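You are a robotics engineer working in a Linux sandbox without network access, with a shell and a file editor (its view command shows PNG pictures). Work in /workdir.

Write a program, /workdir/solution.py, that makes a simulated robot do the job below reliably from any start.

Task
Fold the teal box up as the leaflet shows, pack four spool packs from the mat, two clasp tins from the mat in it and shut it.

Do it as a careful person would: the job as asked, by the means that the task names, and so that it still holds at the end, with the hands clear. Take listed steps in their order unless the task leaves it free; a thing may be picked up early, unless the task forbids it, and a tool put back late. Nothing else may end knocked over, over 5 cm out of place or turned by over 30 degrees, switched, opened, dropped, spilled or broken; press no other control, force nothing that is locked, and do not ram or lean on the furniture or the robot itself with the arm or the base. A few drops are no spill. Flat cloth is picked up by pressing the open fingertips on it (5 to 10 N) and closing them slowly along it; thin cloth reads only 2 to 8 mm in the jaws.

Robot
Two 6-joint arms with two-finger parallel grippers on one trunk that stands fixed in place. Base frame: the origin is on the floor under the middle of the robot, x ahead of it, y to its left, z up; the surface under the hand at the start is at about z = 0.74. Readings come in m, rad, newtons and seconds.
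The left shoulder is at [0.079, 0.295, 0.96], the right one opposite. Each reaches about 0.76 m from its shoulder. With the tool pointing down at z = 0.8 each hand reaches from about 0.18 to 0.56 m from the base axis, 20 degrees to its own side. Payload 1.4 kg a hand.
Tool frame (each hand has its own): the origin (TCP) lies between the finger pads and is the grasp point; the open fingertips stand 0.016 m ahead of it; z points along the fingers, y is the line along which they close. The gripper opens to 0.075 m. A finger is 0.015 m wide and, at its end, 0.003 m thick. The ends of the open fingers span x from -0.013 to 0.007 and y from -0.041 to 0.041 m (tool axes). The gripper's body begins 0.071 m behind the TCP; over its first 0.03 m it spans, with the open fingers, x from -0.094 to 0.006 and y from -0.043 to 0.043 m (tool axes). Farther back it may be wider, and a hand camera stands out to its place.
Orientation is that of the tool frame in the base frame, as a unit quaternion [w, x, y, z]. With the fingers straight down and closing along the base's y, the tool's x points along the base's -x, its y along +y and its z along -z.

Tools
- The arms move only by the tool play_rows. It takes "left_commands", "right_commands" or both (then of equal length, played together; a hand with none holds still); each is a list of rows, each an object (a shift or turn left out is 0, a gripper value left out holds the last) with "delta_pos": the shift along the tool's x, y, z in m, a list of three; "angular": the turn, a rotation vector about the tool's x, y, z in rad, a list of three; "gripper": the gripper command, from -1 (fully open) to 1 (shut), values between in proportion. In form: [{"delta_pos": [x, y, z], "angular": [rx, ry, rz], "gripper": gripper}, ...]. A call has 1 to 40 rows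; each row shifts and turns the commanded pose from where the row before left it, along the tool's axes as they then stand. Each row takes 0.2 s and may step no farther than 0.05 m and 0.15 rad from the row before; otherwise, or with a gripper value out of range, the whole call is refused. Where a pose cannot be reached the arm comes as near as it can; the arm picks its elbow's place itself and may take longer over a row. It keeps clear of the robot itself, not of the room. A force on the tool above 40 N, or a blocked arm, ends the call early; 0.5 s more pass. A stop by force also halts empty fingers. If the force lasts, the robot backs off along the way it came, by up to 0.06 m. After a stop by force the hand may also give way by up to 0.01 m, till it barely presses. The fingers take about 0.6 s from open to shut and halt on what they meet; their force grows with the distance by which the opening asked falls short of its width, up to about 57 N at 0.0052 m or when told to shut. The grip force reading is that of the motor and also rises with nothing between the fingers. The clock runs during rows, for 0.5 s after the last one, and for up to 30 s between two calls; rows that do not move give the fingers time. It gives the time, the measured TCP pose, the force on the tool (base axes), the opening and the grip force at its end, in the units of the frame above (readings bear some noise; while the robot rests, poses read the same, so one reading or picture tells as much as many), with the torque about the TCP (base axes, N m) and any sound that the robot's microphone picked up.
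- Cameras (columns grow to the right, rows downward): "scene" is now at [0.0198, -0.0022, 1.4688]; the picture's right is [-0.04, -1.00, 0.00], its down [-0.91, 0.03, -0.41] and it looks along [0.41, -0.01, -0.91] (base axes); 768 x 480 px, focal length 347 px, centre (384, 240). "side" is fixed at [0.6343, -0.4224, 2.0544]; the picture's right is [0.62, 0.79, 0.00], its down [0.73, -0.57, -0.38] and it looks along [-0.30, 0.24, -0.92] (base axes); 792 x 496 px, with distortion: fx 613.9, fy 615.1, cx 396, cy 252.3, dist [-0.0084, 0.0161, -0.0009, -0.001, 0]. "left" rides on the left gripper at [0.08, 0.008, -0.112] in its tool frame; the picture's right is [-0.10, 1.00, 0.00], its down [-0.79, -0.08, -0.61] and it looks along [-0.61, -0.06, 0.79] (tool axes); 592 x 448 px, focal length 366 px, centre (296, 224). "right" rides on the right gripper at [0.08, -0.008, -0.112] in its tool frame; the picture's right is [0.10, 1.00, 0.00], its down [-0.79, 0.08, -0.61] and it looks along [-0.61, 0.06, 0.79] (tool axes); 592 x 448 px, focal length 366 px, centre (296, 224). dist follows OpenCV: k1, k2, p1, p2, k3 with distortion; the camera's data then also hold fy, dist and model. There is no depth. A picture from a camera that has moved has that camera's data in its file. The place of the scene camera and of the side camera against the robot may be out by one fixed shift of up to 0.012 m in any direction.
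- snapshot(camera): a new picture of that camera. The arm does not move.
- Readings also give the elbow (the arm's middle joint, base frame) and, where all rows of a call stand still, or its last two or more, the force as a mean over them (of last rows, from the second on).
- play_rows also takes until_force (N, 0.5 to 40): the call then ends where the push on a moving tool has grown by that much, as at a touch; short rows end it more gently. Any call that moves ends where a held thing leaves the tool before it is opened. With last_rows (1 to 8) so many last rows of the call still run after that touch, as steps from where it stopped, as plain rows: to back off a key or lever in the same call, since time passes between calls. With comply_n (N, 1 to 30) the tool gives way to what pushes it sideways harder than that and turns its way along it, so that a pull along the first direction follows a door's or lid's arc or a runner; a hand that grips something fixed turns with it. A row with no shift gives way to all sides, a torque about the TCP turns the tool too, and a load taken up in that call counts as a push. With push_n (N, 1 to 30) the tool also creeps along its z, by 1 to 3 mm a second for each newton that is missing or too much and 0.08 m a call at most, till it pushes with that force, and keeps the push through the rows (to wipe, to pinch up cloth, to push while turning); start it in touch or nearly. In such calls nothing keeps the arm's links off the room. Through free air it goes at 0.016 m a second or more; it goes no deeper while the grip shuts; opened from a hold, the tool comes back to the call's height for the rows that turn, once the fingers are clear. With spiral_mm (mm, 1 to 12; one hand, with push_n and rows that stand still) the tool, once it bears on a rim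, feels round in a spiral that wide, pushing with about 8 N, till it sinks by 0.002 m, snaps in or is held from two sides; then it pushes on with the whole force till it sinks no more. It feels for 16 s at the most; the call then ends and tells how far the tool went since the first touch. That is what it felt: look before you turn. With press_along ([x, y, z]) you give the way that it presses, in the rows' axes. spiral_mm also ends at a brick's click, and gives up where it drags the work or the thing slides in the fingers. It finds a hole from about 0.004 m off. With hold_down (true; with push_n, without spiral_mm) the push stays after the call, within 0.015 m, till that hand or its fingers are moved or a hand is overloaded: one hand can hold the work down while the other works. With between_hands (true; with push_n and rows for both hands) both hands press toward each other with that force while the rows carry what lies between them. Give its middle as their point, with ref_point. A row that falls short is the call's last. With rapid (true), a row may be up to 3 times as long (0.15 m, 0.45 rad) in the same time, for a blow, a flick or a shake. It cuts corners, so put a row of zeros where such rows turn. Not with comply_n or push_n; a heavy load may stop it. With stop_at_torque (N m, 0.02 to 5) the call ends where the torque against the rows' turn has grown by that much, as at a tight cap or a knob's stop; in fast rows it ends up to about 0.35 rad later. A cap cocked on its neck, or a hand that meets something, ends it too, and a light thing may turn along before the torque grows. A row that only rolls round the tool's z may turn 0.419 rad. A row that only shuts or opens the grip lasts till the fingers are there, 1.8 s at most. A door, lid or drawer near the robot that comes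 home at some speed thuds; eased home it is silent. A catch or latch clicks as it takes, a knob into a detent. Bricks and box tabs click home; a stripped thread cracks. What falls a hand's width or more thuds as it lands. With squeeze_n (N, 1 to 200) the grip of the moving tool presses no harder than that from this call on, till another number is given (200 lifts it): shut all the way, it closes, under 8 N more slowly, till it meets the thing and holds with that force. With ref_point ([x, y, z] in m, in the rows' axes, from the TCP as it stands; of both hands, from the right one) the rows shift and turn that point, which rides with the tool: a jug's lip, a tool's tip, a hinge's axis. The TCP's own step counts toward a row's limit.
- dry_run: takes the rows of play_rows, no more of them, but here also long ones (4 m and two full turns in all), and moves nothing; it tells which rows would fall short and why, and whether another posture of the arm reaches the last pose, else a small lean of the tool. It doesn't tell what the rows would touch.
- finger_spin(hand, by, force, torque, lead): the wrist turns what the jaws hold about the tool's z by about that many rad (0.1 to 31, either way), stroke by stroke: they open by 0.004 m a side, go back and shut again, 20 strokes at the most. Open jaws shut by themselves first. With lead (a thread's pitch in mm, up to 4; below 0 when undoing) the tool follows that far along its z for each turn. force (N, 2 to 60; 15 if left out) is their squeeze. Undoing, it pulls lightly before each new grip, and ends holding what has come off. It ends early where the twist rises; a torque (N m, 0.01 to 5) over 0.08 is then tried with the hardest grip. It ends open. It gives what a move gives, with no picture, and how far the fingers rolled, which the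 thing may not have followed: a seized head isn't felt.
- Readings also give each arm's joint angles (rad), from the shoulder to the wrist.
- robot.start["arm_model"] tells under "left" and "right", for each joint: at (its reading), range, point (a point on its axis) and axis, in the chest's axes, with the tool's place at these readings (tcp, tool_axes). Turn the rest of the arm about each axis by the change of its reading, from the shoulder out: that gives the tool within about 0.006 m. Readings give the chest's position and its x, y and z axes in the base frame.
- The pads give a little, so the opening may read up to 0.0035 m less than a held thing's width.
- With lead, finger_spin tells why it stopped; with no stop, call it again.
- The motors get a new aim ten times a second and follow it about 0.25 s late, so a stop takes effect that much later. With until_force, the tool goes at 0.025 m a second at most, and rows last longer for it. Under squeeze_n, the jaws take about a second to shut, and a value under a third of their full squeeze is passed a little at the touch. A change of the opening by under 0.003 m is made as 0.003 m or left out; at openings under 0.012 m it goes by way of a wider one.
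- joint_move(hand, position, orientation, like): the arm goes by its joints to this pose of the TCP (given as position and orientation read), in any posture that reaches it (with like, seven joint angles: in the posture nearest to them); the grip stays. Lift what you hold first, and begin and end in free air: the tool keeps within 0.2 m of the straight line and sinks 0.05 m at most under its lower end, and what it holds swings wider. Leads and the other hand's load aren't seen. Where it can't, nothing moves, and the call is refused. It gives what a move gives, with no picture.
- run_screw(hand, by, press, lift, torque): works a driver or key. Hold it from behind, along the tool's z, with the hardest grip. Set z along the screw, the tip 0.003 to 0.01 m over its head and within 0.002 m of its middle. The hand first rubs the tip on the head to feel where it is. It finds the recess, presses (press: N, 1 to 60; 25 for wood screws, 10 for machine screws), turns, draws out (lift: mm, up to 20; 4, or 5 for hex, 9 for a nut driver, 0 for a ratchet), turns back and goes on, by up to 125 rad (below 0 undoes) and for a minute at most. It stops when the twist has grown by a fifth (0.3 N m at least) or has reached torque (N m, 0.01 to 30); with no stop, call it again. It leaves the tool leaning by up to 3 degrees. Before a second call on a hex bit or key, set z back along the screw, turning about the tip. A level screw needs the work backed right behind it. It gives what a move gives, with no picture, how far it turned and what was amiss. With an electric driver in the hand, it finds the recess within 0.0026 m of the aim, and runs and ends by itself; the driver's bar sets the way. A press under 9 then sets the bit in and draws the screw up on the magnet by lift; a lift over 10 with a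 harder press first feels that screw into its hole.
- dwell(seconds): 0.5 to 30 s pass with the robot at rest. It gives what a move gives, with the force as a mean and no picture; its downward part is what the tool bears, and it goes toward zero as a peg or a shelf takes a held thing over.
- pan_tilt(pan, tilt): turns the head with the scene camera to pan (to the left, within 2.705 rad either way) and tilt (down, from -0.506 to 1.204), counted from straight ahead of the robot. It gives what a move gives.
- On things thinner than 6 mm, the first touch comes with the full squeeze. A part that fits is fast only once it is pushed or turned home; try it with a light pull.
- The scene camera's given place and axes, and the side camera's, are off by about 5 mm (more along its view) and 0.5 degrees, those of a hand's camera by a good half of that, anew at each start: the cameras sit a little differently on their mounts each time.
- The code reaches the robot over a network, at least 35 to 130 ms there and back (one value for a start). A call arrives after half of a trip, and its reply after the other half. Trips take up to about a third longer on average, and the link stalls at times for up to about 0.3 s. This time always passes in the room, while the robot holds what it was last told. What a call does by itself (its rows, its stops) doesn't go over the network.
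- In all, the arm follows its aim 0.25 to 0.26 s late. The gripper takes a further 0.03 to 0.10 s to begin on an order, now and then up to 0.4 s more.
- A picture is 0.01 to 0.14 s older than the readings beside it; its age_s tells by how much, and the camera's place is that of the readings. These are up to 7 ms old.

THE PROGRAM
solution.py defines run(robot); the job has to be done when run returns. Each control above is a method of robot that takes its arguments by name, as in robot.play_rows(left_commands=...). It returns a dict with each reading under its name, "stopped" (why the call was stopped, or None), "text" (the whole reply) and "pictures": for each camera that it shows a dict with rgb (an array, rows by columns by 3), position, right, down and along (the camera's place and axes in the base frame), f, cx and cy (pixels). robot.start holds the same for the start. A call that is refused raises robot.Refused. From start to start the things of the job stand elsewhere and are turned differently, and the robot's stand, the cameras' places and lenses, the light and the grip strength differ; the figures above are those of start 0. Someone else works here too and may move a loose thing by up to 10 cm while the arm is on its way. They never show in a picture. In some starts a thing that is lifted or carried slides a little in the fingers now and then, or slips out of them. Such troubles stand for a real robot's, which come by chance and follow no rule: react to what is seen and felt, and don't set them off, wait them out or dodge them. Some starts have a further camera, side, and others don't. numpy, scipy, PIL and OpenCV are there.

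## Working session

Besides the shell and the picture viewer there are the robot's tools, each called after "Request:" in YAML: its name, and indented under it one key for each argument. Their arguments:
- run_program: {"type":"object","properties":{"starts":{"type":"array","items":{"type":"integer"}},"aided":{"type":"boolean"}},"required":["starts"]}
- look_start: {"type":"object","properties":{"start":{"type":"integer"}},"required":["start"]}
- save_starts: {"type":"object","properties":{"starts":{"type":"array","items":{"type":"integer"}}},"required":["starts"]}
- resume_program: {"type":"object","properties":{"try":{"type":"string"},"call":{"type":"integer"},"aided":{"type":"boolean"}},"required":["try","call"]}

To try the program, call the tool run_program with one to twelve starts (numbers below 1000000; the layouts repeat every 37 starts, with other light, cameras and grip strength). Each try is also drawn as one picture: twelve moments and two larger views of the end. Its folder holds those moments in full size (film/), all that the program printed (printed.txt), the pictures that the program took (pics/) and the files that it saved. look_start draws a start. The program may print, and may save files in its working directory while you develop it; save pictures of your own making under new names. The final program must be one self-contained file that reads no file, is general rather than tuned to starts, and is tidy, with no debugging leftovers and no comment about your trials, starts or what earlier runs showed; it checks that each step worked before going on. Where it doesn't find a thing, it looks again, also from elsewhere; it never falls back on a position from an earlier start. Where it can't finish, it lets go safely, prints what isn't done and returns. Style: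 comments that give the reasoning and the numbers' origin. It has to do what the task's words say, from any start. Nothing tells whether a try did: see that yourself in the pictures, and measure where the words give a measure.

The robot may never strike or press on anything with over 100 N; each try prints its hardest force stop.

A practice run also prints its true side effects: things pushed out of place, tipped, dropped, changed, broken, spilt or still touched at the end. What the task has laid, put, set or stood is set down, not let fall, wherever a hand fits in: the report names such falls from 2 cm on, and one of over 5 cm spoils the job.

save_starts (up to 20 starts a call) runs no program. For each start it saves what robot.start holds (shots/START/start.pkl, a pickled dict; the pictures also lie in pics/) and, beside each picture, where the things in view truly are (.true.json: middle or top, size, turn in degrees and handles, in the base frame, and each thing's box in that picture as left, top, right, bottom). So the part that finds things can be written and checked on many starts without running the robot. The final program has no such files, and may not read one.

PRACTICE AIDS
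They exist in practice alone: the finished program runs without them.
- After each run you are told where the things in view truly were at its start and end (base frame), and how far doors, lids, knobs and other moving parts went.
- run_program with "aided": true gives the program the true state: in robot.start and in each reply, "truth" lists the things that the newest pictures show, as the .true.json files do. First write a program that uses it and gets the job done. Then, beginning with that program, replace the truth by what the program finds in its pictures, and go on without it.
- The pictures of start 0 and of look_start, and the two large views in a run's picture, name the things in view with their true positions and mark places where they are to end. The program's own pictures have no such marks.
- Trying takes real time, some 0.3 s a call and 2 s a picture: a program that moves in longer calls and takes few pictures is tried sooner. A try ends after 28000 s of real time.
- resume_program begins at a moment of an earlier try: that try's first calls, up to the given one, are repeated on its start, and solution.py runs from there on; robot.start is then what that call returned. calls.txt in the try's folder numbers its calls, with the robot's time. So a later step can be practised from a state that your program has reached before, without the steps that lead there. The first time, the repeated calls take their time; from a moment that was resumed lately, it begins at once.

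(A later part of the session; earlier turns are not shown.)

```bash
cd /workdir; cat src/p7*
```

```text
# -------------------------------------------------------------------- strokes

PAD = 0.003  # the fingertips stand this much farther apart than the opening reads
OPEN = WIDE + PAD
AXLE = np.array([0, BOARD / 2])
SINK = -0.004  # aiming this far into what is touched covers the error of the hand's height
GENTLY = 0.004  # m a row at touch-down; faster, the knock reads near the 40 N stop
# A crease yields at about 0.2 N m, a fresh one at half as much again. Held for 5 s, it then
# rests at 0.59 of the angle it was bent to: a right angle takes 152 degrees.
HOLD = 25  # rows


class Crease:
    """A hinge line on the table and how a hand stands to it, with its jaws closing across the line.

    Points and forces in the plane across it are (outward, up). A tilt lifts the outer finger.
    """

    def __init__(self, place, outward, length, way):
        self.origin, self.outward, self.length = np.r_[place, 0], np.r_[outward, 0], length
        self.axis, self.flip = cross(self.outward, UP), way.flip
        self.R = upright(self.axis * way.flip, way.lean)

    def space(self, vector):
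        return self.outward * vector[0] + UP * vector[1]

    def jaws(self, inner, outer, on_inner=(0, 0), on_outer=(0, 0), shut=None):
        """Both fingertips and the force that each is to give; shut: a span to ask for instead of theirs."""
        across, a, b = np.subtract(outer, inner), self.space(on_inner), self.space(on_outer)
        gap = max(0, (np.hypot(*across) if shut is None else shut) - PAD)
        return Aim(self.origin + self.space(inner + across / 2), turn(self.axis, bearing(across)) @ self.R, gap,
                   wrench(a + b, cross(self.space(across / 2), b - a)))

    def finger(self, outer, tilt, force=(0, 0), span=PAD):
        """Only the outer fingertip works."""
        return self.jaws(outer - span * ray(tilt), outer, on_outer=force)

    def pinch(self, depth, tilt, span, height=SINK, press=0, pull=0, share=1, shut=None):
        """The inner fingertip presses on the card, depth inside the hinge."""
        inner, force = np.array([-depth, BOARD + height + 0.002 * max(0, ray(tilt)[1])]), np.array([-pull, -press])
        return self.jaws(inner, inner + span * ray(tilt), force * (1 + share) / 2, force * (1 - share) / 2, shut)

    def astride(self, tilt, radius, span=PAD, press=0):
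        """The panel lies between the fingers and along them, their tips at a radius from the hinge."""
        along, half = ray(90 + tilt), ray(tilt) * span / 2
        middle, force = AXLE + radius * along, -press * (along + (0, 1)) / 4
        return self.jaws(middle - half, middle + half, force, force)

    def tips(self, hand):
        """Where the inner and the outer fingertip are."""
        p, R, gap, _ = hand.pose()
        half = -self.flip * R[:, 1] * (gap + PAD) / 2
        return [np.array([(tip - self.origin) @ self.outward, tip[2]]) for tip in (p - half, p + half)]

    def measure(self, hand):
        """Depth, tilt and span, as pinch takes them."""
        inner, outer = self.tips(hand)
        return -inner[0], bearing(outer - inner), np.hypot(*(outer - inner))


def land(hand, crease, depth, span, press, over=0):
    """Set the inner fingertip on the card and the outer one on the table; gives depth, tilt and the press to keep."""
    tilt = -np.degrees(BOARD / span)
    hand.come(crease.pinch(depth, tilt, span, 0.035 + over))
    hand.go([crease.pinch(depth, tilt, span, 0.008)], speed=0.01)
    depth -= crease.measure(hand)[0] - depth  # friction leaves the tips some mm off; now that can be read
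    hand.go([crease.pinch(depth, tilt, span), crease.pinch(depth, tilt, span, press=press, share=0.3)], speed=GENTLY)
    # Jaws that shut along the table add some 13 N to the reading, which has to stay under the 40 N stop.
    return crease.measure(hand)[0], tilt, press - max(0, hand.load() - 22)


def let_go(hand, crease, press):
    depth, tilt, span = crease.measure(hand)
    depth = max(depth, 0)
    hand.relax()
    hand.go([crease.pinch(depth, tilt * 0.8, min(OPEN, span + 0.025), press=press / 3),
             crease.pinch(depth + 0.004, tilt / 2, OPEN, 0.004), crease.pinch(depth + 0.008, 0, OPEN, 0.012),
             crease.pinch(depth + 0.008, 0, OPEN, 0.06)], closing=0.012, turning=0.14, squeeze_n=200)


def prise(hand, crease, span, press, squeeze, pull, shut_by, top):
    """Lift a flat panel by friction on its cut edge, while the inner fingertip keeps the card down."""
    depth, tilt, eased = land(hand, crease, span - crease.length - 0.0065, span, press)
    shut = depth + crease.length - shut_by
    hand.go([crease.pinch(depth, tilt, span, press=eased, pull=pull, share=0.3, shut=shut)] * 3,
            closing=0.005, squeeze_n=squeeze)
    depth, _, span = crease.measure(hand)
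    hand.go([crease.pinch(depth, t, span, press=np.interp(t, (0, 6), (eased, press)), pull=pull, shut=shut)
             for t in np.arange(tilt + 1, top, 1.3)], closing=1, squeeze_n=squeeze)


def crack(hand, crease):
    """Take a fresh crease over its peak; the long pinch bears more before the edge slips."""
    prise(hand, crease, min(OPEN, crease.length + 0.03), press=19, squeeze=14, pull=4, shut_by=0.012, top=15)
    let_go(hand, crease, 19)


def lift(hand, crease, angle, top=42):
    """With the inner fingertip in the crease itself, the panel turns with the hand like a gripped bar."""
    rise = crease.length * ray(max(angle, 5))
    # The squeeze is only as hard as the inner fingertip's friction bears, till the panel rises against it.
    press, squeeze = (19, 14) if angle < 4 else (15, 12)
    depth, tilt, eased = land(hand, crease, 0.01, crease.length + 0.017, press, rise[1])
    grip = {'pull': 3.5, 'shut': rise[0] - 0.005}
    hand.go([crease.pinch(depth, tilt, crease.length + 0.017, press=eased, share=0.6, **grip)] * 3,
            closing=0.0045, squeeze_n=squeeze)
    depth, _, span = crease.measure(hand)
    aims = [crease.pinch(depth, t, span, press=np.interp(t, (0, 6, 12, 36), (eased, press, press, 11)), **grip)
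            for t in np.linspace(tilt, top, 20)[1:]]
    hand.go(aims + aims[-1:] * 8, closing=1, squeeze_n=squeeze)
    let_go(hand, crease, 11)


def overbend(hand, crease, radius, top):
    """Holding the upright panel by its faces, lay it over inward and come back."""
    aims = [crease.astride(t, radius, press=5) for t in np.linspace(0, top, 14)]
    hand.go(aims + aims[-1:] * HOLD, turning=0.11)
    hand.go([crease.astride(top / 2, radius, press=2), crease.astride(0, radius + 0.002),
             crease.astride(0, radius + 0.004, 0.043), crease.astride(0, crease.length + 0.025, 0.043)],
            speed=0.02, turning=0.12, closing=0.012)


def erect(hand, crease, angle, top):
    """Shut the jaws round a slanting panel while rising: its edge rides up the outer finger."""
    out, up = crease.length * ray(angle)
    overlap, span = min(0.026, up - 0.001), out + 0.02
    height = up - 0.001 - overlap
    hand.come(crease.pinch(0.008, -2, span, 0.03 + up))
    hand.go([crease.pinch(0.008, -2, span, height + 0.008)], speed=0.01)
    depth = 0.016 - crease.measure(hand)[0]
    hand.go([crease.pinch(depth, -2, span, height - 0.001, press=0 if height > 0 else 3)], speed=0.003)
    aims = []
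    for now in np.r_[np.arange(span - 0.004, 0.004, -0.0035), PAD]:
        edge = crease.length * ray(max(angle, bearing((now - PAD, overlap))))
        outer = min(edge[0] + BOARD / 2, (out + now) / 2 + 0.002)
        aims.append(crease.pinch(now - outer, -2, now, edge[1] - overlap - 0.007, press=4, share=0))
    hand.go(aims, closing=1, squeeze_n=200)
    overbend(hand, crease, crease.length - overlap - 0.003, top)


def take_upright(hand, crease, radius, squeeze=200):
    hand.come(crease.astride(0, crease.length + 0.025, 0.048))
    hand.go([crease.astride(0, radius, 0.048), crease.astride(0, radius)], closing=0.012, squeeze_n=squeeze)


def outer_panel(name, state, tries):
    """The next step for a side wall, a wing or the flap."""
    angle, panel = state[name], PANELS[name]
    # slack: how far from its middle the panel still has its full length
    length, slack = {'wall': (WALL, 0), 'wing': (WING, 0.02), 'flap': (FLAP, 0.03)}[name.split()[-1]]
    # The flap only has to lead into the box; it gets its last bend as the lid shuts.
    full = 22 if name == 'flap' else 63 if angle > 60 else 61
    others = box_points(state, [other for other in PANELS if other != name])
    standing = cKDTree(others[(others[:, 2] > 0.012) & bool(slack)])

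    def stroke(hand):
        top, along = hand.way.spot
        crease = Crease((panel.hinge + along * cross(panel.outward, UP))[:2], panel.outward[:2], length, hand.way)
        if angle < 4 and tries % 2:
            crack(hand, crease)
        elif angle < 17:  # any flatter, and the jaws of erect jam on the edge
            lift(hand, crease, angle)
        elif angle < 58:
            erect(hand, crease, angle, top)
        else:
            take_upright(hand, crease, length / 2)
            overbend(hand, crease, length / 2, top)

    def hindered(way):
        """A way costs more if it brings the hand within 0.01 of the panels that stand already on the lid."""
        hands = (hand_in_space(aim) for aim, in rehearse(stroke, [way])[::3])
        room = min((standing.query(centres)[0] - radii).min() for centres, radii in hands)
        return way._replace(cost=way.cost + abs(way.spot[1]) + np.clip(30 * (0.01 - room), 0, 0.6))

    # Where no hand reaches the full bend, a part of it at least gives a wall to carry the box by.
    tops = [(0, full), (0.5, 25)] if 17 <= angle < 58 and name.endswith('wall') else [(0, full)]
    leans = {0: 0, 15: 0.07, 30: 0.15, **({-12: 0.06} if angle < 17 else {43: 0.7})}  # and their costs
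    ways = [min(hindered(Way(cost + leans[lean], flip, lean, (top, along))) for along in {-slack, 0, slack})
            for cost, top in tops for flip in (1, -1) for lean in leans]
    leaves = {name: angle + 16 if angle < 17 else 0.59 * (90 + full)}
    if angle >= 17:  # a side wall's ears meet the flat panels beside them and are bent back a little
        leaves.update({ear: -8 for ear in HINGED if PANELS[ear].parent == name})
    return Step(name, stroke, [ways], EITHER_HAND, leaves)


def pin_ways(spots, state):
    """Shut fingers that press on one of these spots, from any side that the box leaves free."""
    card, ways = cKDTree(box_points(state)), []
    for spot, heading, lean in product(spots, range(0, 360, 60), (12, 30)):
        aim = Aim(np.array(spot), upright(np.r_[ray(heading), 0], lean), 0)
        centres, radii = hand_in_space(aim)
        if (card.query(centres)[0] - radii)[centres[:, 2] > spot[2] + 0.015].min() > 0.006:
            ways.append(Way(lean / 600, spot=aim))
    return ways


def pin(hand, aim, press):
    hand.come(raised(aim, 0.08))
    hand.go([raised(aim, 0.008)], speed=0.012)
    hand.go([raised(aim, SINK), raised(aim, SINK)._replace(push=wrench(-UP * press))], speed=GENTLY)


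def unpin(hand):
    aim = hand.aim._replace(push=NO_PUSH)
    hand.go([aim, raised(aim, 0.08)], speed=0.02)


def fold_ear(name, state, tries):
    """Grip the ear by its faces and roll the wrist, while the other hand keeps the blank from turning."""
    end, which, _ = name.split()
    s, t = ENDS[end], 1 if which == 'front' else -1
    corner, wall, angle = np.array([s * SIDE_HINGE, t * EAR_HINGE, BOARD / 2]), state[end + ' wall'], state[name]
    top = 153 + (4 * tries if angle > 60 else 0)

    def stroke(hand, helper):
        flip, lean = hand.way.flip, hand.way.lean

        def on_ear(wall, angle, gap=0, height=0, torque=0):
            tilt = turn(Y * -s, wall)
            up, inward = tilt @ X * s, tilt @ UP
            along = Y * t * ray(angle)[0] + inward * ray(angle)[1]
            # The fingers widen toward the tool's -x; that side has to stay clear of the wall.
            p = corner + up * (0.029 + height) + along * (0.05 if flip > 0 else 0.043)
            R = np.array([along * flip, cross(-up, along * flip), -up]).T @ turn(Y, -lean)
            return Aim(p, R, gap, wrench((0, 0, 0), cross(Y * t, inward) * torque))

        hand.come(on_ear(wall, angle, 0.04, 0.045))
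        pin(helper, helper.way.spot, 11)
        hand.go([on_ear(wall, angle, 0.04)] + [on_ear(wall, angle)] * 2, closing=0.012, squeeze_n=200)
        aims = [on_ear(87, a, torque=0.25) for a in np.arange(top, angle, -6)[::-1]]
        hand.go(aims + aims[-1:] * HOLD, turning=0.12)
        hand.go([on_ear(87, a) for a in np.linspace(top, 90, 8)] + [on_ear(87, 90, 0.025), on_ear(87, 90, 0.025, 0.045)],
                turning=0.14, closing=0.012)
        unpin(helper)

    grips = [Way(0.02 * (flip < 0) + lean / 400, flip, lean) for flip in (1, -1) for lean in (0, 10, 20)]
    spots = [(x, y, BOARD) for x in (-0.055, 0.055) for y in (0.175, 0.12, -0.19, -0.27)
             if np.hypot(x - corner[0], y - corner[1]) > 0.095]
    return Step(name, stroke, [grips, pin_ways(spots, state)], EITHER_WAY_ROUND, {name: 0.59 * top})


# The front is a chain of three panels. Its strokes are made from outside by a hand that leans
# far out (LOW), so that its finger gets under the card and the edge slides along it.
LOW = -50
FRONT = TOP_HINGE - FRONT_HINGE
FRONT_WAYS = [Way(0, -1, 20), Way(0.1, -1, 8), Way(0.1, -1, 30)]
RIGHT_AND_LEFT, LEFT_AND_RIGHT = [('right', 'left')], [('left', 'right')]


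def crease_wall_top(state):
    """Of two fresh creases only the first to yield is bent, and that has to be the wall top's. One hand
    prises up the edge; the other gets under it and bends it up while the first pins the front wall."""
    length = INNER_END - TOP_HINGE

    def stroke(hand, helper):
        own = Crease((-0.028, TOP_HINGE), (0, 1), length, hand.way)
        beside = Crease((0.052, TOP_HINGE), (0, 1), length, helper.way)

        def free(tip):
            return beside.finger(np.array(tip), LOW, span=0.04)

        def under(angle, share):
            tip = AXLE + length * ray(angle) + BOARD / 2 * ray(angle - 90) - 0.013 * ray(max(angle, 90 + LOW))
            return beside.finger(tip, LOW, share * 4.7 * ray(angle + 90), 0.04)

        helper.come(free((0.11, 0.07)))
        prise(hand, own, OPEN, press=17, squeeze=12, pull=3, shut_by=0.01, top=17)
        helper.go([free((0.078, 0.02))])
        helper.go([free((0.066, 0.007)), free((0.052, 0.007)), under(19, 0)], speed=0.007)
        # The inner fingertip may have crept over the crease, so the pin is set anew, well behind it.
        depth, _, span = own.measure(hand)
        hand.relax()
        hand.go([own.pinch(depth + 0.002, 17, min(OPEN, span + 0.012), press=8), own.pinch(depth + 0.004, 17, OPEN, 0.01),
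                 own.pinch(depth + 0.004, 10, OPEN, 0.04)], speed=0.008, squeeze_n=200)
        hand.go([own.pinch(0.021, 12, PAD, 0.04), own.pinch(0.021, 12, PAD, 0.02)], closing=0.015)
        hand.go([own.pinch(0.021, 12, PAD, 0.004, press=3), own.pinch(0.021, 12, PAD, press=17)], speed=GENTLY)
        helper.go([under(*stage) for stage in np.linspace((20, 0.6), (56, 1.1), 12)] + [under(56, 1.1)] * 15)
< truncated lines 280-317 >
... ray(wall) + length * ray(wall + top) + 0.004 * ray(wall + top - 90)
                - overlap * ray(max(wall + top, 90 + LOW)))

    def stroke(hand, helper):
        crease = Crease((0.014, FRONT_HINGE), (0, 1), FRONT, hand.way)  # off the middle, clear of the helper

        def pushing(point, force=(0, 0)):
            return crease.finger(point, LOW, force, 0.055)  # the other finger has to stay clear of the card's edge

        braced = brace(helper)
        first = np.array([tip(start, bent)[0], max(0.011, tip(start, bent)[1] - 0.008)])
        hand.come(pushing(first + (0.07, 0.08)))
        hand.go([pushing(first + shift) for shift in ((0.05, 0.02), (0.035, 0), (0, 0))], speed=0.012)
        # Under the force that lifts the front wall, the wall top gives by some 22 degrees.
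        stages = [(8, bent + 15, 2.6), *[(wall, bent + 22, force) for wall, force in ((22, 3.4), (42, 3), (65, 3), (86, 3))],
                  (89, max(62, bent + 22), 4.6), (89, 80, 5.5), (89, 97, 5.8), (89, 108, 6.3)]
        last, trim = (start, bent), np.zeros(2)
        for *angles, force in (stage for stage in stages if stage[0] > start):
            hand.go([pushing(tip(wall, top), force * ray(wall + top + 90) + trim)
                     for wall, top in np.linspace(last, angles, 5)[1:]])
            # The creases' forces are only roughly known; what is missing shows as a lag of the finger.
            last, trim = angles, np.clip(trim + 80 * (tip(*angles) - crease.tips(hand)[1]), -2, 2)
        hand.go([pushing(tip(*last), 6.3 * ray(sum(last) + 90) + trim)] * 15)
        hand.go([pushing(tip(88, 70), 3 * ray(250)), pushing(tip(70, 60), 2 * ray(220)),
                 pushing(tip(50, 52)), pushing(tip(50, 52) + (0.04, 0.04))])
        unbrace(helper, braced)

    return Step('front wall', stroke, [FRONT_WAYS, BRACE_WAYS], LEFT_AND_RIGHT,
                {'front wall': 52, 'wall top': 56, 'inner wall': 5})


def squeeze_home(hand, crease):
    """The tabs scrape over the base to their slots, and both have to click."""
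    for inner, tilt, push in (((-0.03, 0.018), -10, (5, -3)), ((-0.031, 0.012), -4, (4, -3))):
        outer = inner + ray(tilt) * (BOARD / 2 - inner[0]) / ray(tilt)[0]
        hand.go([crease.jaws(inner, outer, push, (-4, 0))], speed=0.006, closing=0.007)

    def astride(span, height, press=0):
        return crease.jaws((out - max(span, 0.01), height), (out, height), shut=span)._replace(push=wrench(-UP * press))

    out = crease.tips(hand)[1][0]
    for span in (0.024, 0.019, 0.015, 0.012):
        hand.go([astride(span, 0.011, 3)] * 3, squeeze_n=200)
    # The jaws' own friction would keep the tabs from dropping, so they push down while they squeeze:
    # hard and low to bring the tabs over the slots, then lightly from higher up to stroke them in.
    for squeeze, height in ((26, 0.016), (14, 0.03), (34, 0.016), (18, 0.03)):
        if hand.clicks() < 2:
            out = sum(crease.tips(hand))[0] / 2 + 0.005
            hand.go([astride(0.019, 0.012), astride(0.019, height)], squeeze_n=200)
            hand.go([astride(PAD, height)] * 5 + [astride(PAD, height - 0.005, 16)] * 6
                    + [astride(PAD, height - 0.005)] * 2, closing=1, squeeze_n=squeeze)
            hand.relax()
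    # Wide open, lest an inner wall that did not catch hooks on the finger.
    aim = astride(0.01, 0.012)._replace(gap=0.065)
    hand.go([aim, raised(aim, 0.09)], squeeze_n=200)


def tuck_front(state):
    """The outer finger stands the front wall up, the inner one folds the inner wall down over the ears."""
    start = min(state['front wall'], 66)

    def tip(wall):
        return AXLE + FRONT * ray(wall) + BOARD / 2 * ray(wall - 90) - 0.012 * ray(max(wall, 90 + LOW))

    def stroke(hand, helper):
        crease = Crease((0, FRONT_HINGE), (0, 1), FRONT, hand.way)
        braced = brace(helper)
        first = np.maximum(tip(start) - (0, 0.008), 0.006)
        hand.come(crease.finger(first + (0.05, 0.08), LOW, span=OPEN))
        hand.go([crease.finger(first + shift, LOW, span=OPEN) for shift in ((0.04, 0.03), (0.025, 0), (0, 0))])
        trim = np.zeros(2)
        for walls in (np.linspace(start, 70, 4), np.linspace(70, 86, 4)):
            hand.go([crease.finger(tip(wall), LOW, 4.4 * ray(wall + 90) + trim, OPEN) for wall in walls[1:]])
            trim = np.clip(trim + 150 * (tip(walls[-1]) - crease.tips(hand)[1]), -3, 3)
        lift_by = trim[1]
        # slope: of the inner wall, below level. Past 90 the front wall would lever the ears inward.
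        for slope, wall, force in ((-30, 87, 0), (-15, 87, 1), (0, 88, 3), (15, 89, 6), (30, 90, 7), (45, 90, 7)):
            ridge = AXLE + FRONT * ray(wall) - (INNER_HINGE - TOP_HINGE) * ray(min(slope, 5))
            inner = ridge - np.interp(slope, (0, 56), (0.03, 0.034)) * ray(slope) + BOARD / 2 * ray(90 + slope)
            across, normal = ray(np.interp(slope, (-25, 0, 30, 60), (LOW, -36, -24, -12))), ray(wall - 90)
            outer = inner + across * ((AXLE - inner) @ normal + BOARD / 2) / (across @ normal)
            on_inner = force * ray(slope - 90)
            # The outer finger gives what is then missing of the front crease's 0.2 N m.
            on_outer = max(0, (0.2 - inner[0] * on_inner[1] + inner[1] * on_inner[0]) / max(0.03, outer[1]))
            on_outer = -on_outer * normal * np.interp(slope, (0, 55), (1, 0.7)) + (0, lift_by)
            hand.go([crease.jaws(inner, outer, on_inner, on_outer)], closing=0.007)
            lift_by = np.clip(lift_by + 150 * (outer - crease.tips(hand)[1])[1], -6, 3)
        unbrace(helper, braced)
        squeeze_home(hand, crease)

    return Step('inner wall', stroke, [FRONT_WAYS, BRACE_WAYS], LEFT_AND_RIGHT, {'front wall': 90, **TUCKED})


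def seat_front(tries):
    """For an inner wall that is down but has not caught: press on the wall top, or squeeze again."""
    def press(hand):
        # The fingertips lie across the wall and a little aslant, so that they bear on its inner edge.
        ridge = np.array([0, FRONT_HINGE - 0.006 + 0.003 * hand.way.flip, FRONT + 0.005])
        pin(hand, Aim(ridge, upright(Y * hand.way.flip, hand.way.lean), 0.03), 20)
        hand.go([hand.aim] * 10)
        unpin(hand)

    def squeeze(hand):
        crease = Crease((0, FRONT_HINGE), (0, 1), FRONT, hand.way)
        hand.come(crease.jaws((-0.048, 0.085), (0.015, 0.085)))
        hand.go([crease.jaws((-0.048, 0.02), (0.015, 0.018))], speed=0.01)
        squeeze_home(hand, crease)

    if tries % 2:
        stroke, ways = squeeze, [Way(lean / 300, flip, lean) for flip in (1, -1) for lean in (10, 20)]
    else:
        stroke, ways = press, [Way(0, -1, 3), Way(0.05, -1, 12), Way(0, 1, -3), Way(0.05, 1, -12)]
    return Step('tabs', stroke, [ways], EITHER_HAND, {'front wall': 90, **TUCKED})


def lid_end(wall, lid):
    """Where the lid ends, seen from the back wall's hinge."""
    return AXLE + (-FRONT_HINGE - LID_HINGE) * ray(wall) + LID * ray(wall + lid)


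def raise_back_wall(state):
    """Lift the lid by its flap while the other hand pins the base: the back wall's crease bears the most."""
    def stroke(hand, helper):
        crease = Crease((-0.02, -FRONT_HINGE), (0, -1), FLAP, hand.way)

        def holding(wall, tilt, radius=0.022, span=PAD, share=1):
            middle, half = lid_end(wall, wall / 10) + radius * ray(90 + tilt), ray(tilt) * span / 2
            return crease.jaws(middle - half, middle + half, *[share * 0.7 * ray(wall + 90)] * 2)

        start, tilt = state['back wall'], np.clip(state['flap'] - 90, -12, 10)
        hand.come(holding(start, tilt, 0.07, 0.05, 0))
        pin(helper, helper.way.spot, 11)
        hand.go([holding(start, tilt, span=0.05, share=0), holding(start, 0, share=0)], closing=0.012, squeeze_n=200)
        aims = [holding(wall, np.interp(wall, (35, 88), (10, 38))) for wall in np.linspace(start, 88, 23)]
        hand.go(aims + aims[-1:] * 15)
        hand.go([holding(75, 45), holding(62, 30, share=0.3), holding(52, 25, share=0),
                 holding(52, 25, span=0.043, share=0), holding(52, 25, 0.075, 0.043, 0)], closing=0.012)
        unpin(helper)

    spots = [(x, y, BOARD) for x in (-0.04, 0.04) for y in (0, 0.025)]
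    grips = [Way(0, 1, 22), Way(0.05, 1, 10), Way(0.05, 1, 32)]
    return Step('back wall', stroke, [grips, pin_ways(spots, state)], RIGHT_AND_LEFT,
                {'back wall': 35, 'lid': 0, 'flap': state['flap']})


def slide(state, target):
    """Take the box to a pose by an upright side wall; a flat blank is dragged, and cannot be turned."""
    here, there = frame_of(state), Frame(*target)
    walls = [s for end, s in ENDS.items() if state[end + ' wall'] > 58]

    def moved(aim, share):
        between = Frame(*(pose_of(state) + (target - pose_of(state)) * share))
        return here.inward(between.outward(aim))

    def carry(hand):
        s, y = hand.way.spot
        crease = Crease((s * SIDE_HINGE, y), (s, 0), WALL, hand.way)
        hand.come(crease.astride(0, 0.075, 0.04))
        hand.go([crease.astride(0, 0.032, 0.04), crease.astride(0, 0.032)], closing=0.01, squeeze_n=25)
        hand.go([moved(crease.astride(0, 0.032), share) for share in np.linspace(0.2, 1, 5)], speed=0.012, turning=0.05)
        hand.go([moved(crease.astride(0, radius, 0.034), 1) for radius in (0.032, 0.08)], closing=0.01, squeeze_n=200)

    def drag(hand):
        # The fingertips hold on card a little better than card holds on the table, and need that much push.
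        aim, course = raised(hand.way.spot, SINK), here.R.T @ (there.origin - here.origin)
        push = wrench(12 * (0.5 * course / max(np.linalg.norm(course), 0.001) - UP))
        pin(hand, hand.way.spot, 12)
        hand.go([moved(aim, share)._replace(push=push) for share in (0, 0.5, 1, 1)], speed=0.008)
        unpin(hand)

    leaves = dict(zip(('x', 'y', 'yaw'), target))
    if walls:
        ways = [Way(lean / 300 + abs(y), flip, lean, (s, y)) for s in walls for y in (0, -0.035, 0.035)
                for flip in (1, -1) for lean in (0, 22)]
        return Step('carry', carry, [ways], EITHER_HAND, leaves)
    spots = [(x, -0.06, BOARD) for x in (-0.04, 0.04)]
    return Step('drag', drag, [pin_ways(spots, state)], EITHER_HAND, leaves)


SHUT = {'back wall': 89, 'lid': 92, 'flap': 87}


def shut_lid(state, packed):
    """One finger sweeps the lid over from behind and then backs the box. The other hand keeps the box
    from sliding till the lid leans over it, then leads the flap inside and presses the lid down."""
    start = state['back wall'] + state['lid']
    rest = min(packed, key=lambda item: (item.kind is not PACK, abs(item.y) > 0.03, item.x))

    def stroke(hand, helper):
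        back = Crease((-0.01, -FRONT_HINGE), (0, -1), LID, hand.way)
        front = Crease((0, FRONT_HINGE), (0, 1), LID, helper.way)

        def behind(angle, force, off=0):
            """angle: of the lid, from where it lay flat. The back wall yields first, up to its stop."""
            wall, slope = min(90, angle - max(0, angle - 50) * 0.2), np.interp(angle, (35, 90, 150), (65, 68, 58))
            along, short = max(angle, slope), np.interp(angle, (100, 155), (0.022, 0.06))
            tip = lid_end(wall, angle - wall) - short * ray(along) + (0.005 + off) * ray(along - 90)
            return back.finger(tip, slope - 90, force * ray(angle + 90))

        def backing(out, up, force=0):
            return back.finger(np.array([out, up]), -15, (-force, 0))

        def on_lid(slope, short, off=0):
            """slope: of the lid, above level."""
            return (-2 * FRONT_HINGE, WALL + 0.002) + (LID - short) * ray(slope) + (0.002 + off) * ray(slope + 90)

        def on_flap(slope, flap, radius, force, press=1, off=0):
            outer = on_lid(slope, 0, -0.002) + radius * ray(slope - flap) + (0.002 + off) * ray(slope - flap + 90)
            return front.jaws(on_lid(slope, 0.016, off), outer, press * ray(slope - 90), force * ray(slope - flap - 90))

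        def pressing(slope, force):
            return front.jaws(on_lid(slope, 0.016), on_lid(slope, 0.016) + 0.05 * ray(-13), (0, -force))

        trim = np.zeros(3)

        def lead(aim, backed=None, gain=0.5):
            helper.go([shifted(aim, trim)], partner=None if backed is None else backing(0.006, 0.035, backed),
                      speed=0.007, closing=0.006)
            trim[:] = np.clip(trim + gain * (aim.p - helper.pose().p), -0.012, 0.012)

        if start < 115:
            top = Crease((rest.x, rest.y + 0.008), (0, 1), LID, helper.way)
            pin(helper, top.finger(np.array([0, rest.foot + rest.kind.height]), -40), 9)
        hand.come(behind(start + 8, 0, 0.09))
        hand.go([behind(start, 0, 0.03), behind(start, 0)])
        hand.go([behind(angle, 1.5 if angle < 100 else 2.5) for angle in np.arange(130, start - 6, -5)[::-1]]
                or [hand.aim])
        if start < 115:
            aim = helper.aim._replace(push=NO_PUSH)
            helper.go([aim, shifted(aim, (0, 0.045, 0.035)), shifted(aim, (0, 0.15, 0.06))], speed=0.02)
        near = on_flap(32, 68, 0.028, 0, 0, 0.012)
        helper.come(shifted(near, (0, 0.11, 0.05)))  # the way to the flap leads over its edge
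        hand.go([behind(angle, 2.5) for angle in (134, 138, 143)])
        if hand.pose().p[2] > hand.aim.p[2] + 0.011:
            raise Setback('the wings do not go in')
        helper.go([shifted(near, (0, 0.02, 0.035))])
        lead(near)
        lead(on_flap(31, 70, 0.028, 0, 0.7))
        hand.go([shifted(hand.aim, (0, -0.02, 0.025))._replace(push=NO_PUSH), backing(0.035, 0.09),
                 backing(0.025, 0.035), backing(0.007, 0.035)])
        # The flap's edge clears the inner wall only from 98 degrees on; past 115 it would stay bent too far.
        for slope, flap, radius, force in ((29, 85, 0.028, 1.5), (26, 100, 0.028, 3), (22, 108, 0.028, 4),
                                           (18, 108, 0.028, 4), (14, 106, 0.025, 4), (11, 102, 0.02, 3)):
            lead(on_flap(slope, flap, radius, force), 0.7 * force)
        lead(pressing(10, 1.5), 2)
        for slope, force in ((6, 2), (2, 3), (0, 5), (0, 8)):
            lead(pressing(slope, force), 3, 0.3)
        helper.go([helper.aim] * HOLD)
        aim = helper.aim._replace(push=NO_PUSH)
        helper.go([aim, raised(aim, 0.04)], speed=0.004)
        hand.go([backing(0.03, 0.035), backing(0.04, 0.12)], speed=0.008)

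    sweeps = [Way(0, 1, 22), Way(0.05, 1, 10), Way(0.05, 1, 32)]
    return Step('lid', stroke, [sweeps, [Way(0, -1, 13), Way(0.05, -1, 3), Way(0.05, -1, 25)]], RIGHT_AND_LEFT, SHUT)


def press_lid(state):
    """For a lid whose flap is inside but not all the way down."""
    def stroke(hand):
        pin(hand, hand.way.spot, 8)
        hand.go([hand.aim] * HOLD)
        unpin(hand)

    return Step('lid', stroke, [pin_ways([(0, 0.05, WALL + BOARD)], {**state, **SHUT})], EITHER_HAND, SHUT)
```

```bash
cd /workdir; cat src/p6* src/p9*
```

```text
# ------------------------------------------------------------------- planning

# A step is a stroke for one or two hands, written in the box's frame. ways lists for each hand how
# it may stand to the work, casts which arms may take the parts, leaves the state it is to leave.
Step = namedtuple('Step', 'name stroke ways casts leaves')
# cost: how much less a way is liked; flip: which way along a hinge the camera points.
Way = namedtuple('Way', 'cost flip lean spot', defaults=(1, 0, None))
Choice = namedtuple('Choice', 'score margin pose cast ways')
EITHER_HAND, EITHER_WAY_ROUND = [('right',), ('left',)], [('right', 'left'), ('left', 'right')]


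class Understudy:
    """Stands in for a hand while a stroke is planned: it notes each aim and always gets there."""

    def __init__(self, way, cast, script):
        self.way, self.cast, self.script, self.aim = way, cast, script, None

    def come(self, aim):
        self.go([aim])

    def go(self, aims, partner=None, **_):
        if partner:
            self.cast[self is self.cast[0]].go([partner])
        for aim in aims:
            self.aim = aim._replace(gap=self.aim.gap) if aim.gap is None else aim
            self.script.append([hand.aim for hand in self.cast])

    def pose(self):
        return self.aim

    def load(self):
        return 0

    def relax(self):
        pass

    def clicks(self):
        return 2


class Hand:
    """A hand at work on the box; its aims and poses are in the box's frame."""

    def __init__(self, bench, side, way, cast, wary):
        self.bench, self.arm, self.way, self.cast, self.wary = bench, bench.arms[side], way, cast, wary
        self.frame, self.aim, self.worked = frame_of(bench.box), None, False

    def come(self, aim):
        self.bench.travel(self.arm.side, self.arm.solve(self.frame.outward(aim)), aim.gap)
        self.bench.rig.sync(self.arm.side)
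        first, self.aim = not any(hand.aim for hand in self.cast), aim
        if first and self.wary and self.bench.box_shift() > 0.012:
            raise Setback('the box seems to have been moved')

    def go(self, aims, partner=None, **options):
        """partner: an aim for the other hand, reached at the same time."""
        self.worked = True
        moves = {self: aims, self.cast[self is self.cast[0]]: [partner]} if partner else {self: aims}
        self.bench.rig.go({hand.arm.side: [self.frame.outward(aim) for aim in own] for hand, own in moves.items()},
                          **options)
        for hand, own in moves.items():
            hand.aim = own[-1]

    def pose(self):
        return self.frame.inward(self.arm.pose())

    def load(self):
        """The upward force as read, with the joints' friction."""
        return self.arm.force[2]

    def relax(self):
        """End a squeeze: the next opening counts from where the jaws are."""
        self.arm.gap = self.arm.opening

    def clicks(self):
        return self.bench.rig.heard.count('click')


def rehearse(stroke, ways):
    """The stroke as a list of moments, each with the aim of every hand (None while it is parked)."""
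    cast, script = [], []
    cast += [Understudy(way, cast, script) for way in ways]
    stroke(*cast)
    return script


def key_moments(script):
    def differ(a, b):
        if a is None or b is None:
            return a is not b
        return np.linalg.norm(a.p - b.p) > 0.012 or abs(a.R - b.R).max() > 0.1 or abs(a.push - b.push).max() > 4

    keys = [0]
    for k, moment in enumerate(script):
        if any(map(differ, moment, script[keys[-1]])):
            keys.append(k)
    return keys


def placed(points, poses):
    """Points of the box's frame in the base frame, for an array of box poses (x, y, yaw)."""
    turns = Rotation.from_rotvec(np.radians(poses[:, 2:]) * UP).as_matrix()
    return np.c_[poses[:, :2], np.full(len(poses), TABLE)][:, None] + points @ turns.transpose(0, 2, 1), turns


# A margin of 1 is ample: 0.12 rad to the joints' limits, 0.015 m of room, 0.02 m to the table's edge.

def rate_hand(bench, arm, aims, poses):
    """For each pose of the box: the hand's margin, and a cost if its springs are too soft for a push."""
    aims = list({id(aim): aim for aim in aims if aim}.values())
    p, turns = placed(np.array([aim.p for aim in aims]), poses)
    q = arm.rough(p, turns[:, None] @ np.array([aim.R for aim in aims]))
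    margins, costs = joint_slack(q).min(axis=1) / 0.12, np.zeros(len(poses))
    within = margins > 0
    if within.any():
        hulls = np.array([hull(aim.gap) for aim in aims])
        balls = placed(np.vstack([aim.p + own[:, :3] @ aim.R.T for aim, own in zip(aims, hulls)]), poses[within])[0]
        room = (bench.room(balls) - hulls[..., 3].ravel()).min(axis=1)
        margins[within] = np.minimum(margins[within], room / 0.015)
        # A hand that touches down or presses needs the table under it, for a hard push under each fingertip.
        feet = [tip for aim in aims for s in ((-0.5, 0.5) if aim.push[2] < -6 else (0,))
                for tip in [aim.p + aim.R[:, 1] * aim.gap * s] if tip[2] < 0.005 or aim.push[2] < -2.5]
        if feet:
            footing = bench.footing(placed(np.array(feet), poses[within])[0]).min(axis=1)
            margins[within] = np.minimum(margins[within], footing / 0.02)
    within, hard = margins > 0, [k for k, aim in enumerate(aims) if np.linalg.norm(aim.push[:3]) > 2]
    if within.any():
        q = q[within]
        if hard:
            pushes = np.array([aims[k].push for k in hard]).reshape(-1, 3) @ turns[within].transpose(0, 2, 1)
            windup, share = strain(arm.side, q[:, hard] + arm.errors[:6], pushes.reshape(-1, len(hard), 6))
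            costs[within] = np.clip(1.5 * (share.max(axis=1) - 0.9), 0, 0.8)
            q[:, hard] += windup
        margins[within] = np.minimum(margins[within], body_room(arm.side, q, hulls).min(axis=1) / 0.01)
    return margins, costs


def box_margins(bench, poses):
    """The box has to lie on the table, clear of the robot, the mat, the items and the leaflet."""
    points = box_points(bench.box)
    corners = cv2.convexHull(points[:, :2].astype(np.float32))[:, 0]
    rim = surface_grid(corners, 0.03)
    rim = placed(rim[[cv2.pointPolygonTest(corners, p[:2].tolist(), True) < 0.002 for p in rim]], poses)[0]
    weight = placed(points.mean(axis=0)[None], poses)[0][:, 0]
    # Its walls are too high to pass under the robot's platform, whose place in the pictures may be 0.012 out.
    room = np.min([bench.room(rim), bench.from_mat(rim), rim[..., 0] - BODY_FRONT - 0.008], axis=0)
    return np.minimum(room.min(axis=1) / 0.015, (weight[:, 0] - bench.edge - 0.035) / 0.02)


def arms_margin(one, other):
    """Of two arms' balls at the same moments; the robot keeps their commanded poses apart."""
    return min([apart(a, b) for own, others in zip(one, other) if own and others for a, b in zip(own, others)],
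               default=1) / 0.02


def worth(margin):
    return np.minimum(margin, 1) + 0.15 * np.clip(margin - 1, 0, 1)


def pose_of(state):
    return np.array([state['x'], state['y'], state['yaw']])


def remoteness(poses, pose):
    """A degree of turn counts like 0.003 m."""
    return np.linalg.norm((poses - pose) * (1, 1, 0.003), axis=-1)


class Prospects:
    """How well a step can be done with the box at each of some poses; limits: the box's own margins."""

    def __init__(self, bench, step, poses, limits=9):
        self.bench, self.step, self.poses = bench, step, poses
        usual = [ways[0] for ways in step.ways]
        keys = key_moments(rehearse(step.stroke, usual))
        self.parts = [[[script[k][role] for k in keys] for way in ways
                       for script in [rehearse(step.stroke, usual[:role] + [way] + usual[role + 1:])]]
                      for role, ways in enumerate(step.ways)]
        # ratings[cast][role][way] holds margins and costs; bounds leave out that the arms may be in each other's way.
        self.ratings, self.bounds = [[] for _ in step.casts], np.full((len(step.casts), len(poses)), np.inf)
        for cast, ratings, bound in zip(step.casts, self.ratings, self.bounds):
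            for side, ways, part in zip(cast, step.ways, self.parts):
                rating, useful = np.zeros((len(ways), 2, len(poses))), bound > -1
                for way, aims, own in zip(ways, part, rating) if useful.any() else ():
                    own[:, useful] = rate_hand(bench, bench.arms[side], aims, poses[useful])
                    own[0] = np.minimum(own[0], limits)
                    own[1] += way.cost + self.grudge(side, way) * (not ratings)
                ratings.append(rating)
                merits = np.where(rating[:, 0] > 0, worth(rating[:, 0]) - rating[:, 1], -np.inf)
                bound[:] = np.minimum(bound, merits.max(axis=0))

    def grudge(self, side, way):
        """Where the step has failed, it is better done another way, and in the end somewhere else."""
        return sum((remoteness(self.poses, miss.pose) < 0.05)
                   * (0.3 if (miss.cast[0], miss.ways[0].flip) == (side, way.flip) else 0.1)
                   for name, miss in self.bench.misses if name == self.step.name)

    def bodies(self, side, aims, pose):
        """The arm's balls at each moment, as commanded and as it truly stands."""
        arm, frame, found = self.bench.arms[side], Frame(*pose), {None: None}
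        for aim in aims:
            if aim and id(aim) not in found:
                p, R, gap, push = frame.outward(aim)
                q = arm.rough(p, R)
                found[id(aim)] = [arm_balls(side, q + off, gap) for off in (strain(side, q, push)[0], arm.errors[:6])]
        return [found[aim and id(aim)] for aim in aims]

    def best(self, costs=0):
        """The best pose with cast and ways; costs go with the poses."""
        step, bounds = self.step, self.bounds - costs
        best = Choice(-np.inf, -9, None, None, None)
        for flat in np.argsort(-bounds.ravel())[:60]:
            c, n = divmod(flat, len(self.poses))
            if bounds[c, n] <= best.score + 0.02:
                break
            cast, pose = step.casts[c], self.poses[n]
            ranked = [sorted(((margin, cost, w) for w, (margin, cost) in enumerate(rating[..., n]) if margin > 0),
                             key=lambda pick: pick[1] - worth(pick[0]))[:count]
                      for rating, count in zip(self.ratings[c], (3, 24))]
            bodies = [{w: self.bodies(side, part[w], pose) for *_, w in own}
                      for side, part, own in zip(cast, self.parts, ranked) if len(cast) > 1]
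            for margins, own_costs, chosen in (zip(*picks) for picks in product(*ranked)):
                margin, cost = min(margins), sum(own_costs) + self.bounds[c, n] - bounds[c, n]
                if bodies and worth(margin) - cost > best.score:
                    margin = min(margin, arms_margin(*(own[w] for own, w in zip(bodies, chosen))))
                if margin > 0 and worth(margin) - cost > best.score:
                    best = Choice(worth(margin) - cost, margin, pose, cast, [own[w] for own, w in zip(step.ways, chosen)])
        return best


def destinations(bench):
    """Poses that the box may be slid to, their margins, whether one slide takes it there,
    and which grips on the box can be held at which of them."""
    here = pose_of(bench.box)
    mover = slide(bench.box, here)
    yaws = np.arange(-64, 65, 8) if mover.name == 'carry' else here[2:]
    poses = np.vstack([here, *product(np.arange(bench.edge + 0.05, 0.6, 0.015), np.arange(-0.44, 0.03, 0.025), yaws)])
    room = box_margins(bench, poses)
    kept = np.r_[True, room[1:] > 0.3]
    poses, room = poses[kept], room[kept]
    # The way there has to be clear, and one grip has to reach both its ends.
    passing = np.min([box_margins(bench, here + (poses - here) * k) for k in (0.3, 0.6)], axis=0)
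    grips = np.array([rate_hand(bench, bench.arms[side], [aim for aim, in rehearse(mover.stroke, [way])], poses)[0]
                      for side in SIDES for way in mover.ways[0]])
    direct = (grips[grips[:, 0] > 0.1] > 0.25).any(axis=0) & (passing > min(room[0], 0.2) - 0.1)
    return poses[1:], room[1:], direct[1:], grips[:, 1:] > 0.4


def regrips(grips, reached):
    """How many more slides, each with one grip, it takes from the poses reached to each pose."""
    counts = np.where(reached, 0, 9)
    for count in (1, 2):
        reached = grips[grips[:, reached].any(axis=1)].any(axis=0)
        counts = np.minimum(counts, np.where(reached, count, 9))
    return counts


def plan(bench, steps, slides):
    """Gives the step to do now and how: one of these, or one that slides the box toward a better place for one.

    slides: how many have just been made in a row; with each, staying is liked better.
    """
    here = pose_of(bench.box)
    staying = sorted(((step, Prospects(bench, step, here[None]).best()) for step in steps),
                     key=lambda pair: -pair[1].score)
    best = staying[0][1]
    if best.score > 0.55 - 0.15 * slides or slides > 7:
        return staying[0]
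    poses, room, direct, grips = destinations(bench)
    for step, _ in staying if direct.any() else ():
        prospects = Prospects(bench, step, poses, room + 0.3)
        costs = 0.25 + 0.6 * remoteness(poses, here) + 0.2 * regrips(grips, direct) + abs(poses[:, 2]) / 800
        # A place that serves other steps as well saves a slide.
        good = np.argsort(costs - prospects.bounds.max(axis=0))[:200]
        for other in steps:
            if other is not step:
                costs[good] -= 0.1 * np.clip(Prospects(bench, other, poses[good]).bounds.max(axis=0) / 0.7, 0, 1)
        best = max(best, prospects.best(costs + 0.05 * slides), key=lambda choice: choice.score)
        if best.score > 0.45:
            break
    if best is not staying[0][1]:
        rest = remoteness(poses, best.pose)
        detours = remoteness(poses, here) + 2 * rest + regrips(grips, rest == 0)
        for pose in poses[direct][np.argsort(detours[direct])[:12]]:
            mover = slide(bench.box, pose)
            choice = Prospects(bench, mover, here[None]).best()
            if choice.cast:
                return mover, choice
    return staying[0]


# -------------------------------------------------------------------- the job

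WALLS, WINGS = ([f'{end} {part}' for end in ENDS] for part in ('wall', 'wing'))
EARS = [f'{end} {which} ear' for which in ('front', 'back') for end in ENDS]


def perform(bench, step, choice, wary):
    cast = []
    cast += [Hand(bench, side, way, cast, wary) for side, way in zip(choice.cast, choice.ways)]
    try:
        step.stroke(*cast)
        done = True
    except Setback as setback:
        print(f'{step.name}: {setback}')
        bench.back_off()
        done = False
    bench.look(step.leaves if done or any(hand.worked for hand in cast) else None)
    return done or any(hand.worked for hand in cast)


def keep_at(bench, due, what):
    """Do the steps that due(state, tries) lists, in any order, till it lists none.

    tries counts for each step how often in a row it has been done to little avail.
    """
    tries, slides, wary = Counter(), 0, True
    for _ in range(60):
        steps = due(bench.box, tries)
        if not steps:
            return
        if max(tries.values(), default=0) > 9:
            break
        step, choice = plan(bench, steps, slides)
        if choice.cast is None:
            break
        before = bench.box
        wary = perform(bench, step, choice, wary)
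        slides = slides + 1 if step not in steps else 0
        if wary and step in steps:
            gained = sum(bench.box[name] - before[name] for name, angle in step.leaves.items() if angle >= 0)
            tries[step.name] = 0 if gained > 8 and before.get(step.name, 90) < 60 else tries[step.name] + 1
            if gained < 2.5:
                bench.misses.append((step.name, choice))
    raise GiveUp(what)


def calibrate(bench):
    """Has to be done anew if the blank was moved meanwhile."""
    for arm in bench.arms.values():
        for _ in range(3):
            before = pose_of(bench.box)
            fits = bench.calibrate(arm)
            bench.look()
            if fits and remoteness(pose_of(bench.box), before) < 0.005:
                break
        else:
            raise GiveUp(f'the {arm.side} arm cannot be calibrated')


def raise_sides(bench):
    """They cannot be bent again once the ears are in, and the front only locks if they stand well."""
    keep_at(bench, lambda state, tries: [outer_panel(name, state, tries[name]) for name in WALLS
                                         if state[name] < 83 - 2.5 * tries[name]], 'the side walls are not up')


def fold_ears(bench):
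    keep_at(bench, lambda state, tries: [fold_ear(name, state, tries[name]) for name in EARS
                                         if state[name] < 82 - 3 * tries[name]], 'the ears are not folded in')


def lock_front(bench):
    def due(state, tries):
        wall, top = state['front wall'], state['wall top'] + state['inner wall']
        if wall > STANDING:  # it springs back unless a tab has caught; each of the two clicks as it does
            return [] if bench.rig.heard.count('click') >= 2 or tries['tabs'] > 5 else [seat_front(tries['tabs'])]
        if top < 20 and wall < 20:
            return [crease_wall_top(state)]
        # The tabs only sink home if the wall top has been bent to a right angle before the inner wall is.
        return [tuck_front(state) if wall > 28 and top > 51 - 1.5 * tries['front wall'] else fold_front_over(state)]

    keep_at(bench, due, 'the front wall is not locked')
    bench.fix_panels({**dict.fromkeys([*WALLS, *EARS, 'front wall'], 89.5), **TUCKED})


def crease_lid(bench):
    """The wings and the flap can only be bent while the table backs the lid. The flap comes last,
    as a hand at work on a wing may brush it."""
    def due(state, tries):
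        # Under 85 degrees a wing lands on its side wall. In the pictures both seem to lean 2.7 toward the robot.
        wings = [f'{end} wing' for end, s in ENDS.items()
                 if state[end + ' wing'] - 2.7 * s < 86.5 - max(0, tries[end + ' wing'] - 1)]
        return [outer_panel(name, state, tries[name]) for name in wings or ['flap'] * bool(state['flap'] < 52)]

    keep_at(bench, due, 'the wings and the flap are not folded')
    bench.fix_panels(dict.fromkeys(WINGS, 89))


def raise_back(bench):
    keep_at(bench, lambda state, tries: [raise_back_wall(state)] if state['back wall'] + state['lid'] < 25 else [],
            'the back wall is not up')


def arrived(bench, view, place, laid):
    """An item is seen on its place, or it was laid there, out of sight, and shows nowhere else."""
    kind = place.kind
    own = [item for item in bench.items if item.kind is kind]
    plain = sum(pinpoint(view, item, 0.004)[1] > 1.5 * kind.least for item in own)
    due = sum(other.kind is kind for other in PLACES) - sum(other.kind is kind for other in bench.packed)
    return any(distance(bench.in_box(item), place) < 0.015 for item in own) or laid and plain < due


def pack(bench):
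    wary, slides = True, 0
    for _ in range(40):
        if len(bench.packed) == len(PLACES):
            return
        step, choice = plan(bench, [loading()], slides)
        if choice.cast is None:
            break
        slides = 0 if step.name == 'packing' else slides + 1
        if slides:
            perform(bench, step, choice, False)
            continue
        transfer = Packer(bench).next_transfer()
        if transfer is None:
            bench.misses += [(step.name, choice)] * 3
            bench.look()
            continue
        place, laid = bench.in_box(transfer.end.item), True
        try:
            move_item(bench, transfer, wary)
        except Setback as setback:
            print(f'{place.kind.name}: {setback}')
            bench.back_off(0.02)
            bench.misses.append(('transfer', transfer))
            laid = False
        view = bench.look()
        wary = all(distance(item, transfer.start.item) > 0.005 for item in bench.items)
        if place.foot == BOARD and arrived(bench, view, place, laid):
            bench.packed.append(place)
            bench.find_items(view)
    raise GiveUp(f'only {len(bench.packed)} of the {len(PLACES)} items are packed')


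def shut(bench):
    def due(state, tries):
        # The flap's edge meets the front wall at 165 degrees; beyond that it is inside.
        angle = state['back wall'] + state['lid']
        return [shut_lid(state, bench.packed)] if angle < 167 else [press_lid(state)] * bool(angle < 178 - tries['lid'])

    keep_at(bench, due, 'the lid is not shut')


STAGES = [Bench.survey, calibrate, raise_sides, fold_ears, lock_front, crease_lid, raise_back, pack, shut]


def run(robot):
    bench = Bench(robot)
    try:
        for stage in STAGES:
            stage(bench)
        print('The box is folded, packed and shut.')
    except (GiveUp, Setback, robot.Refused) as reason:
        bench.back_off()
        if bench.box:
            bench.park()
        print(f'Not done: {reason}.')
```

```bash
cd /workdir; sed -n 275,322p src/p7*
```

```text
        hand.go([own.pinch(depth + 0.002, 17, min(OPEN, span + 0.012), press=8), own.pinch(depth + 0.004, 17, OPEN, 0.01),
                 own.pinch(depth + 0.004, 10, OPEN, 0.04)], speed=0.008, squeeze_n=200)
        hand.go([own.pinch(0.021, 12, PAD, 0.04), own.pinch(0.021, 12, PAD, 0.02)], closing=0.015)
        hand.go([own.pinch(0.021, 12, PAD, 0.004, press=3), own.pinch(0.021, 12, PAD, press=17)], speed=GENTLY)
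        helper.go([under(*stage) for stage in np.linspace((20, 0.6), (56, 1.1), 12)] + [under(56, 1.1)] * 15)
        helper.go([under(45, 0.5), under(25, 0), free((0.075, 0.012)), free((0.11, 0.09))])
        unpin(hand)

    return Step('wall top', stroke, [FRONT_WAYS, [Way(0, -1, 0), Way(0.1, -1, 15)]], RIGHT_AND_LEFT,
                {'front wall': state['front wall'], 'wall top': 28, 'inner wall': 0})


BRACE_WAYS = [Way(0, -1, 24), Way(0.05, -1, 33), Way(0.1, -1, 12)]


def brace(hand):
    """One fingertip pins the base, the other keeps the near wall from being pushed open."""
    crease = Crease((-SIDE_HINGE, -0.035), (-1, 0), WALL, hand.way)
    hand.come(crease.pinch(0.051, 0, OPEN, 0.085))
    hand.go([crease.pinch(0.051, 0, OPEN, 0.008)], speed=0.012)
    hand.go([crease.pinch(0.051, 3, OPEN), crease.pinch(0.051, 3, OPEN, press=16)], speed=GENTLY)
    depth = crease.measure(hand)[0]
    hand.go([crease.pinch(depth, 3, depth + PAD, press=16)])
    return crease


def unbrace(hand, crease):
    depth = crease.measure(hand)[0]
    clear = crease.pinch(depth, 0, OPEN, 0.004)
    back = -clear.R[:, 2] * (1, 1, 0)
    hand.go([crease.pinch(depth, 0, OPEN, -0.002), clear, clear._replace(p=clear.p + UP * 0.07 + back * 0.03),
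             clear._replace(p=clear.p + UP * 0.09 + back * 0.12)], closing=0.012)


def fold_front_over(state):
    """One finger sweeps the whole front up against the ears, and the wall top on over them."""
    start, length = max(0, state['front wall']), INNER_END - TOP_HINGE
    bent = state['wall top'] + state['inner wall']

    def tip(wall, top):
        # Till the front stands, an error of the force shows as one of the overlap; so that is ample at first.
        overlap = np.interp(wall + top, (130, 180), (0.021, 0.015))
        return (AXLE + FRONT * ray(wall) + length * ray(wall + top) + 0.004 * ray(wall + top - 90)
                - overlap * ray(max(wall + top, 90 + LOW)))

    def stroke(hand, helper):
        crease = Crease((0.014, FRONT_HINGE), (0, 1), FRONT, hand.way)  # off the middle, clear of the helper
```

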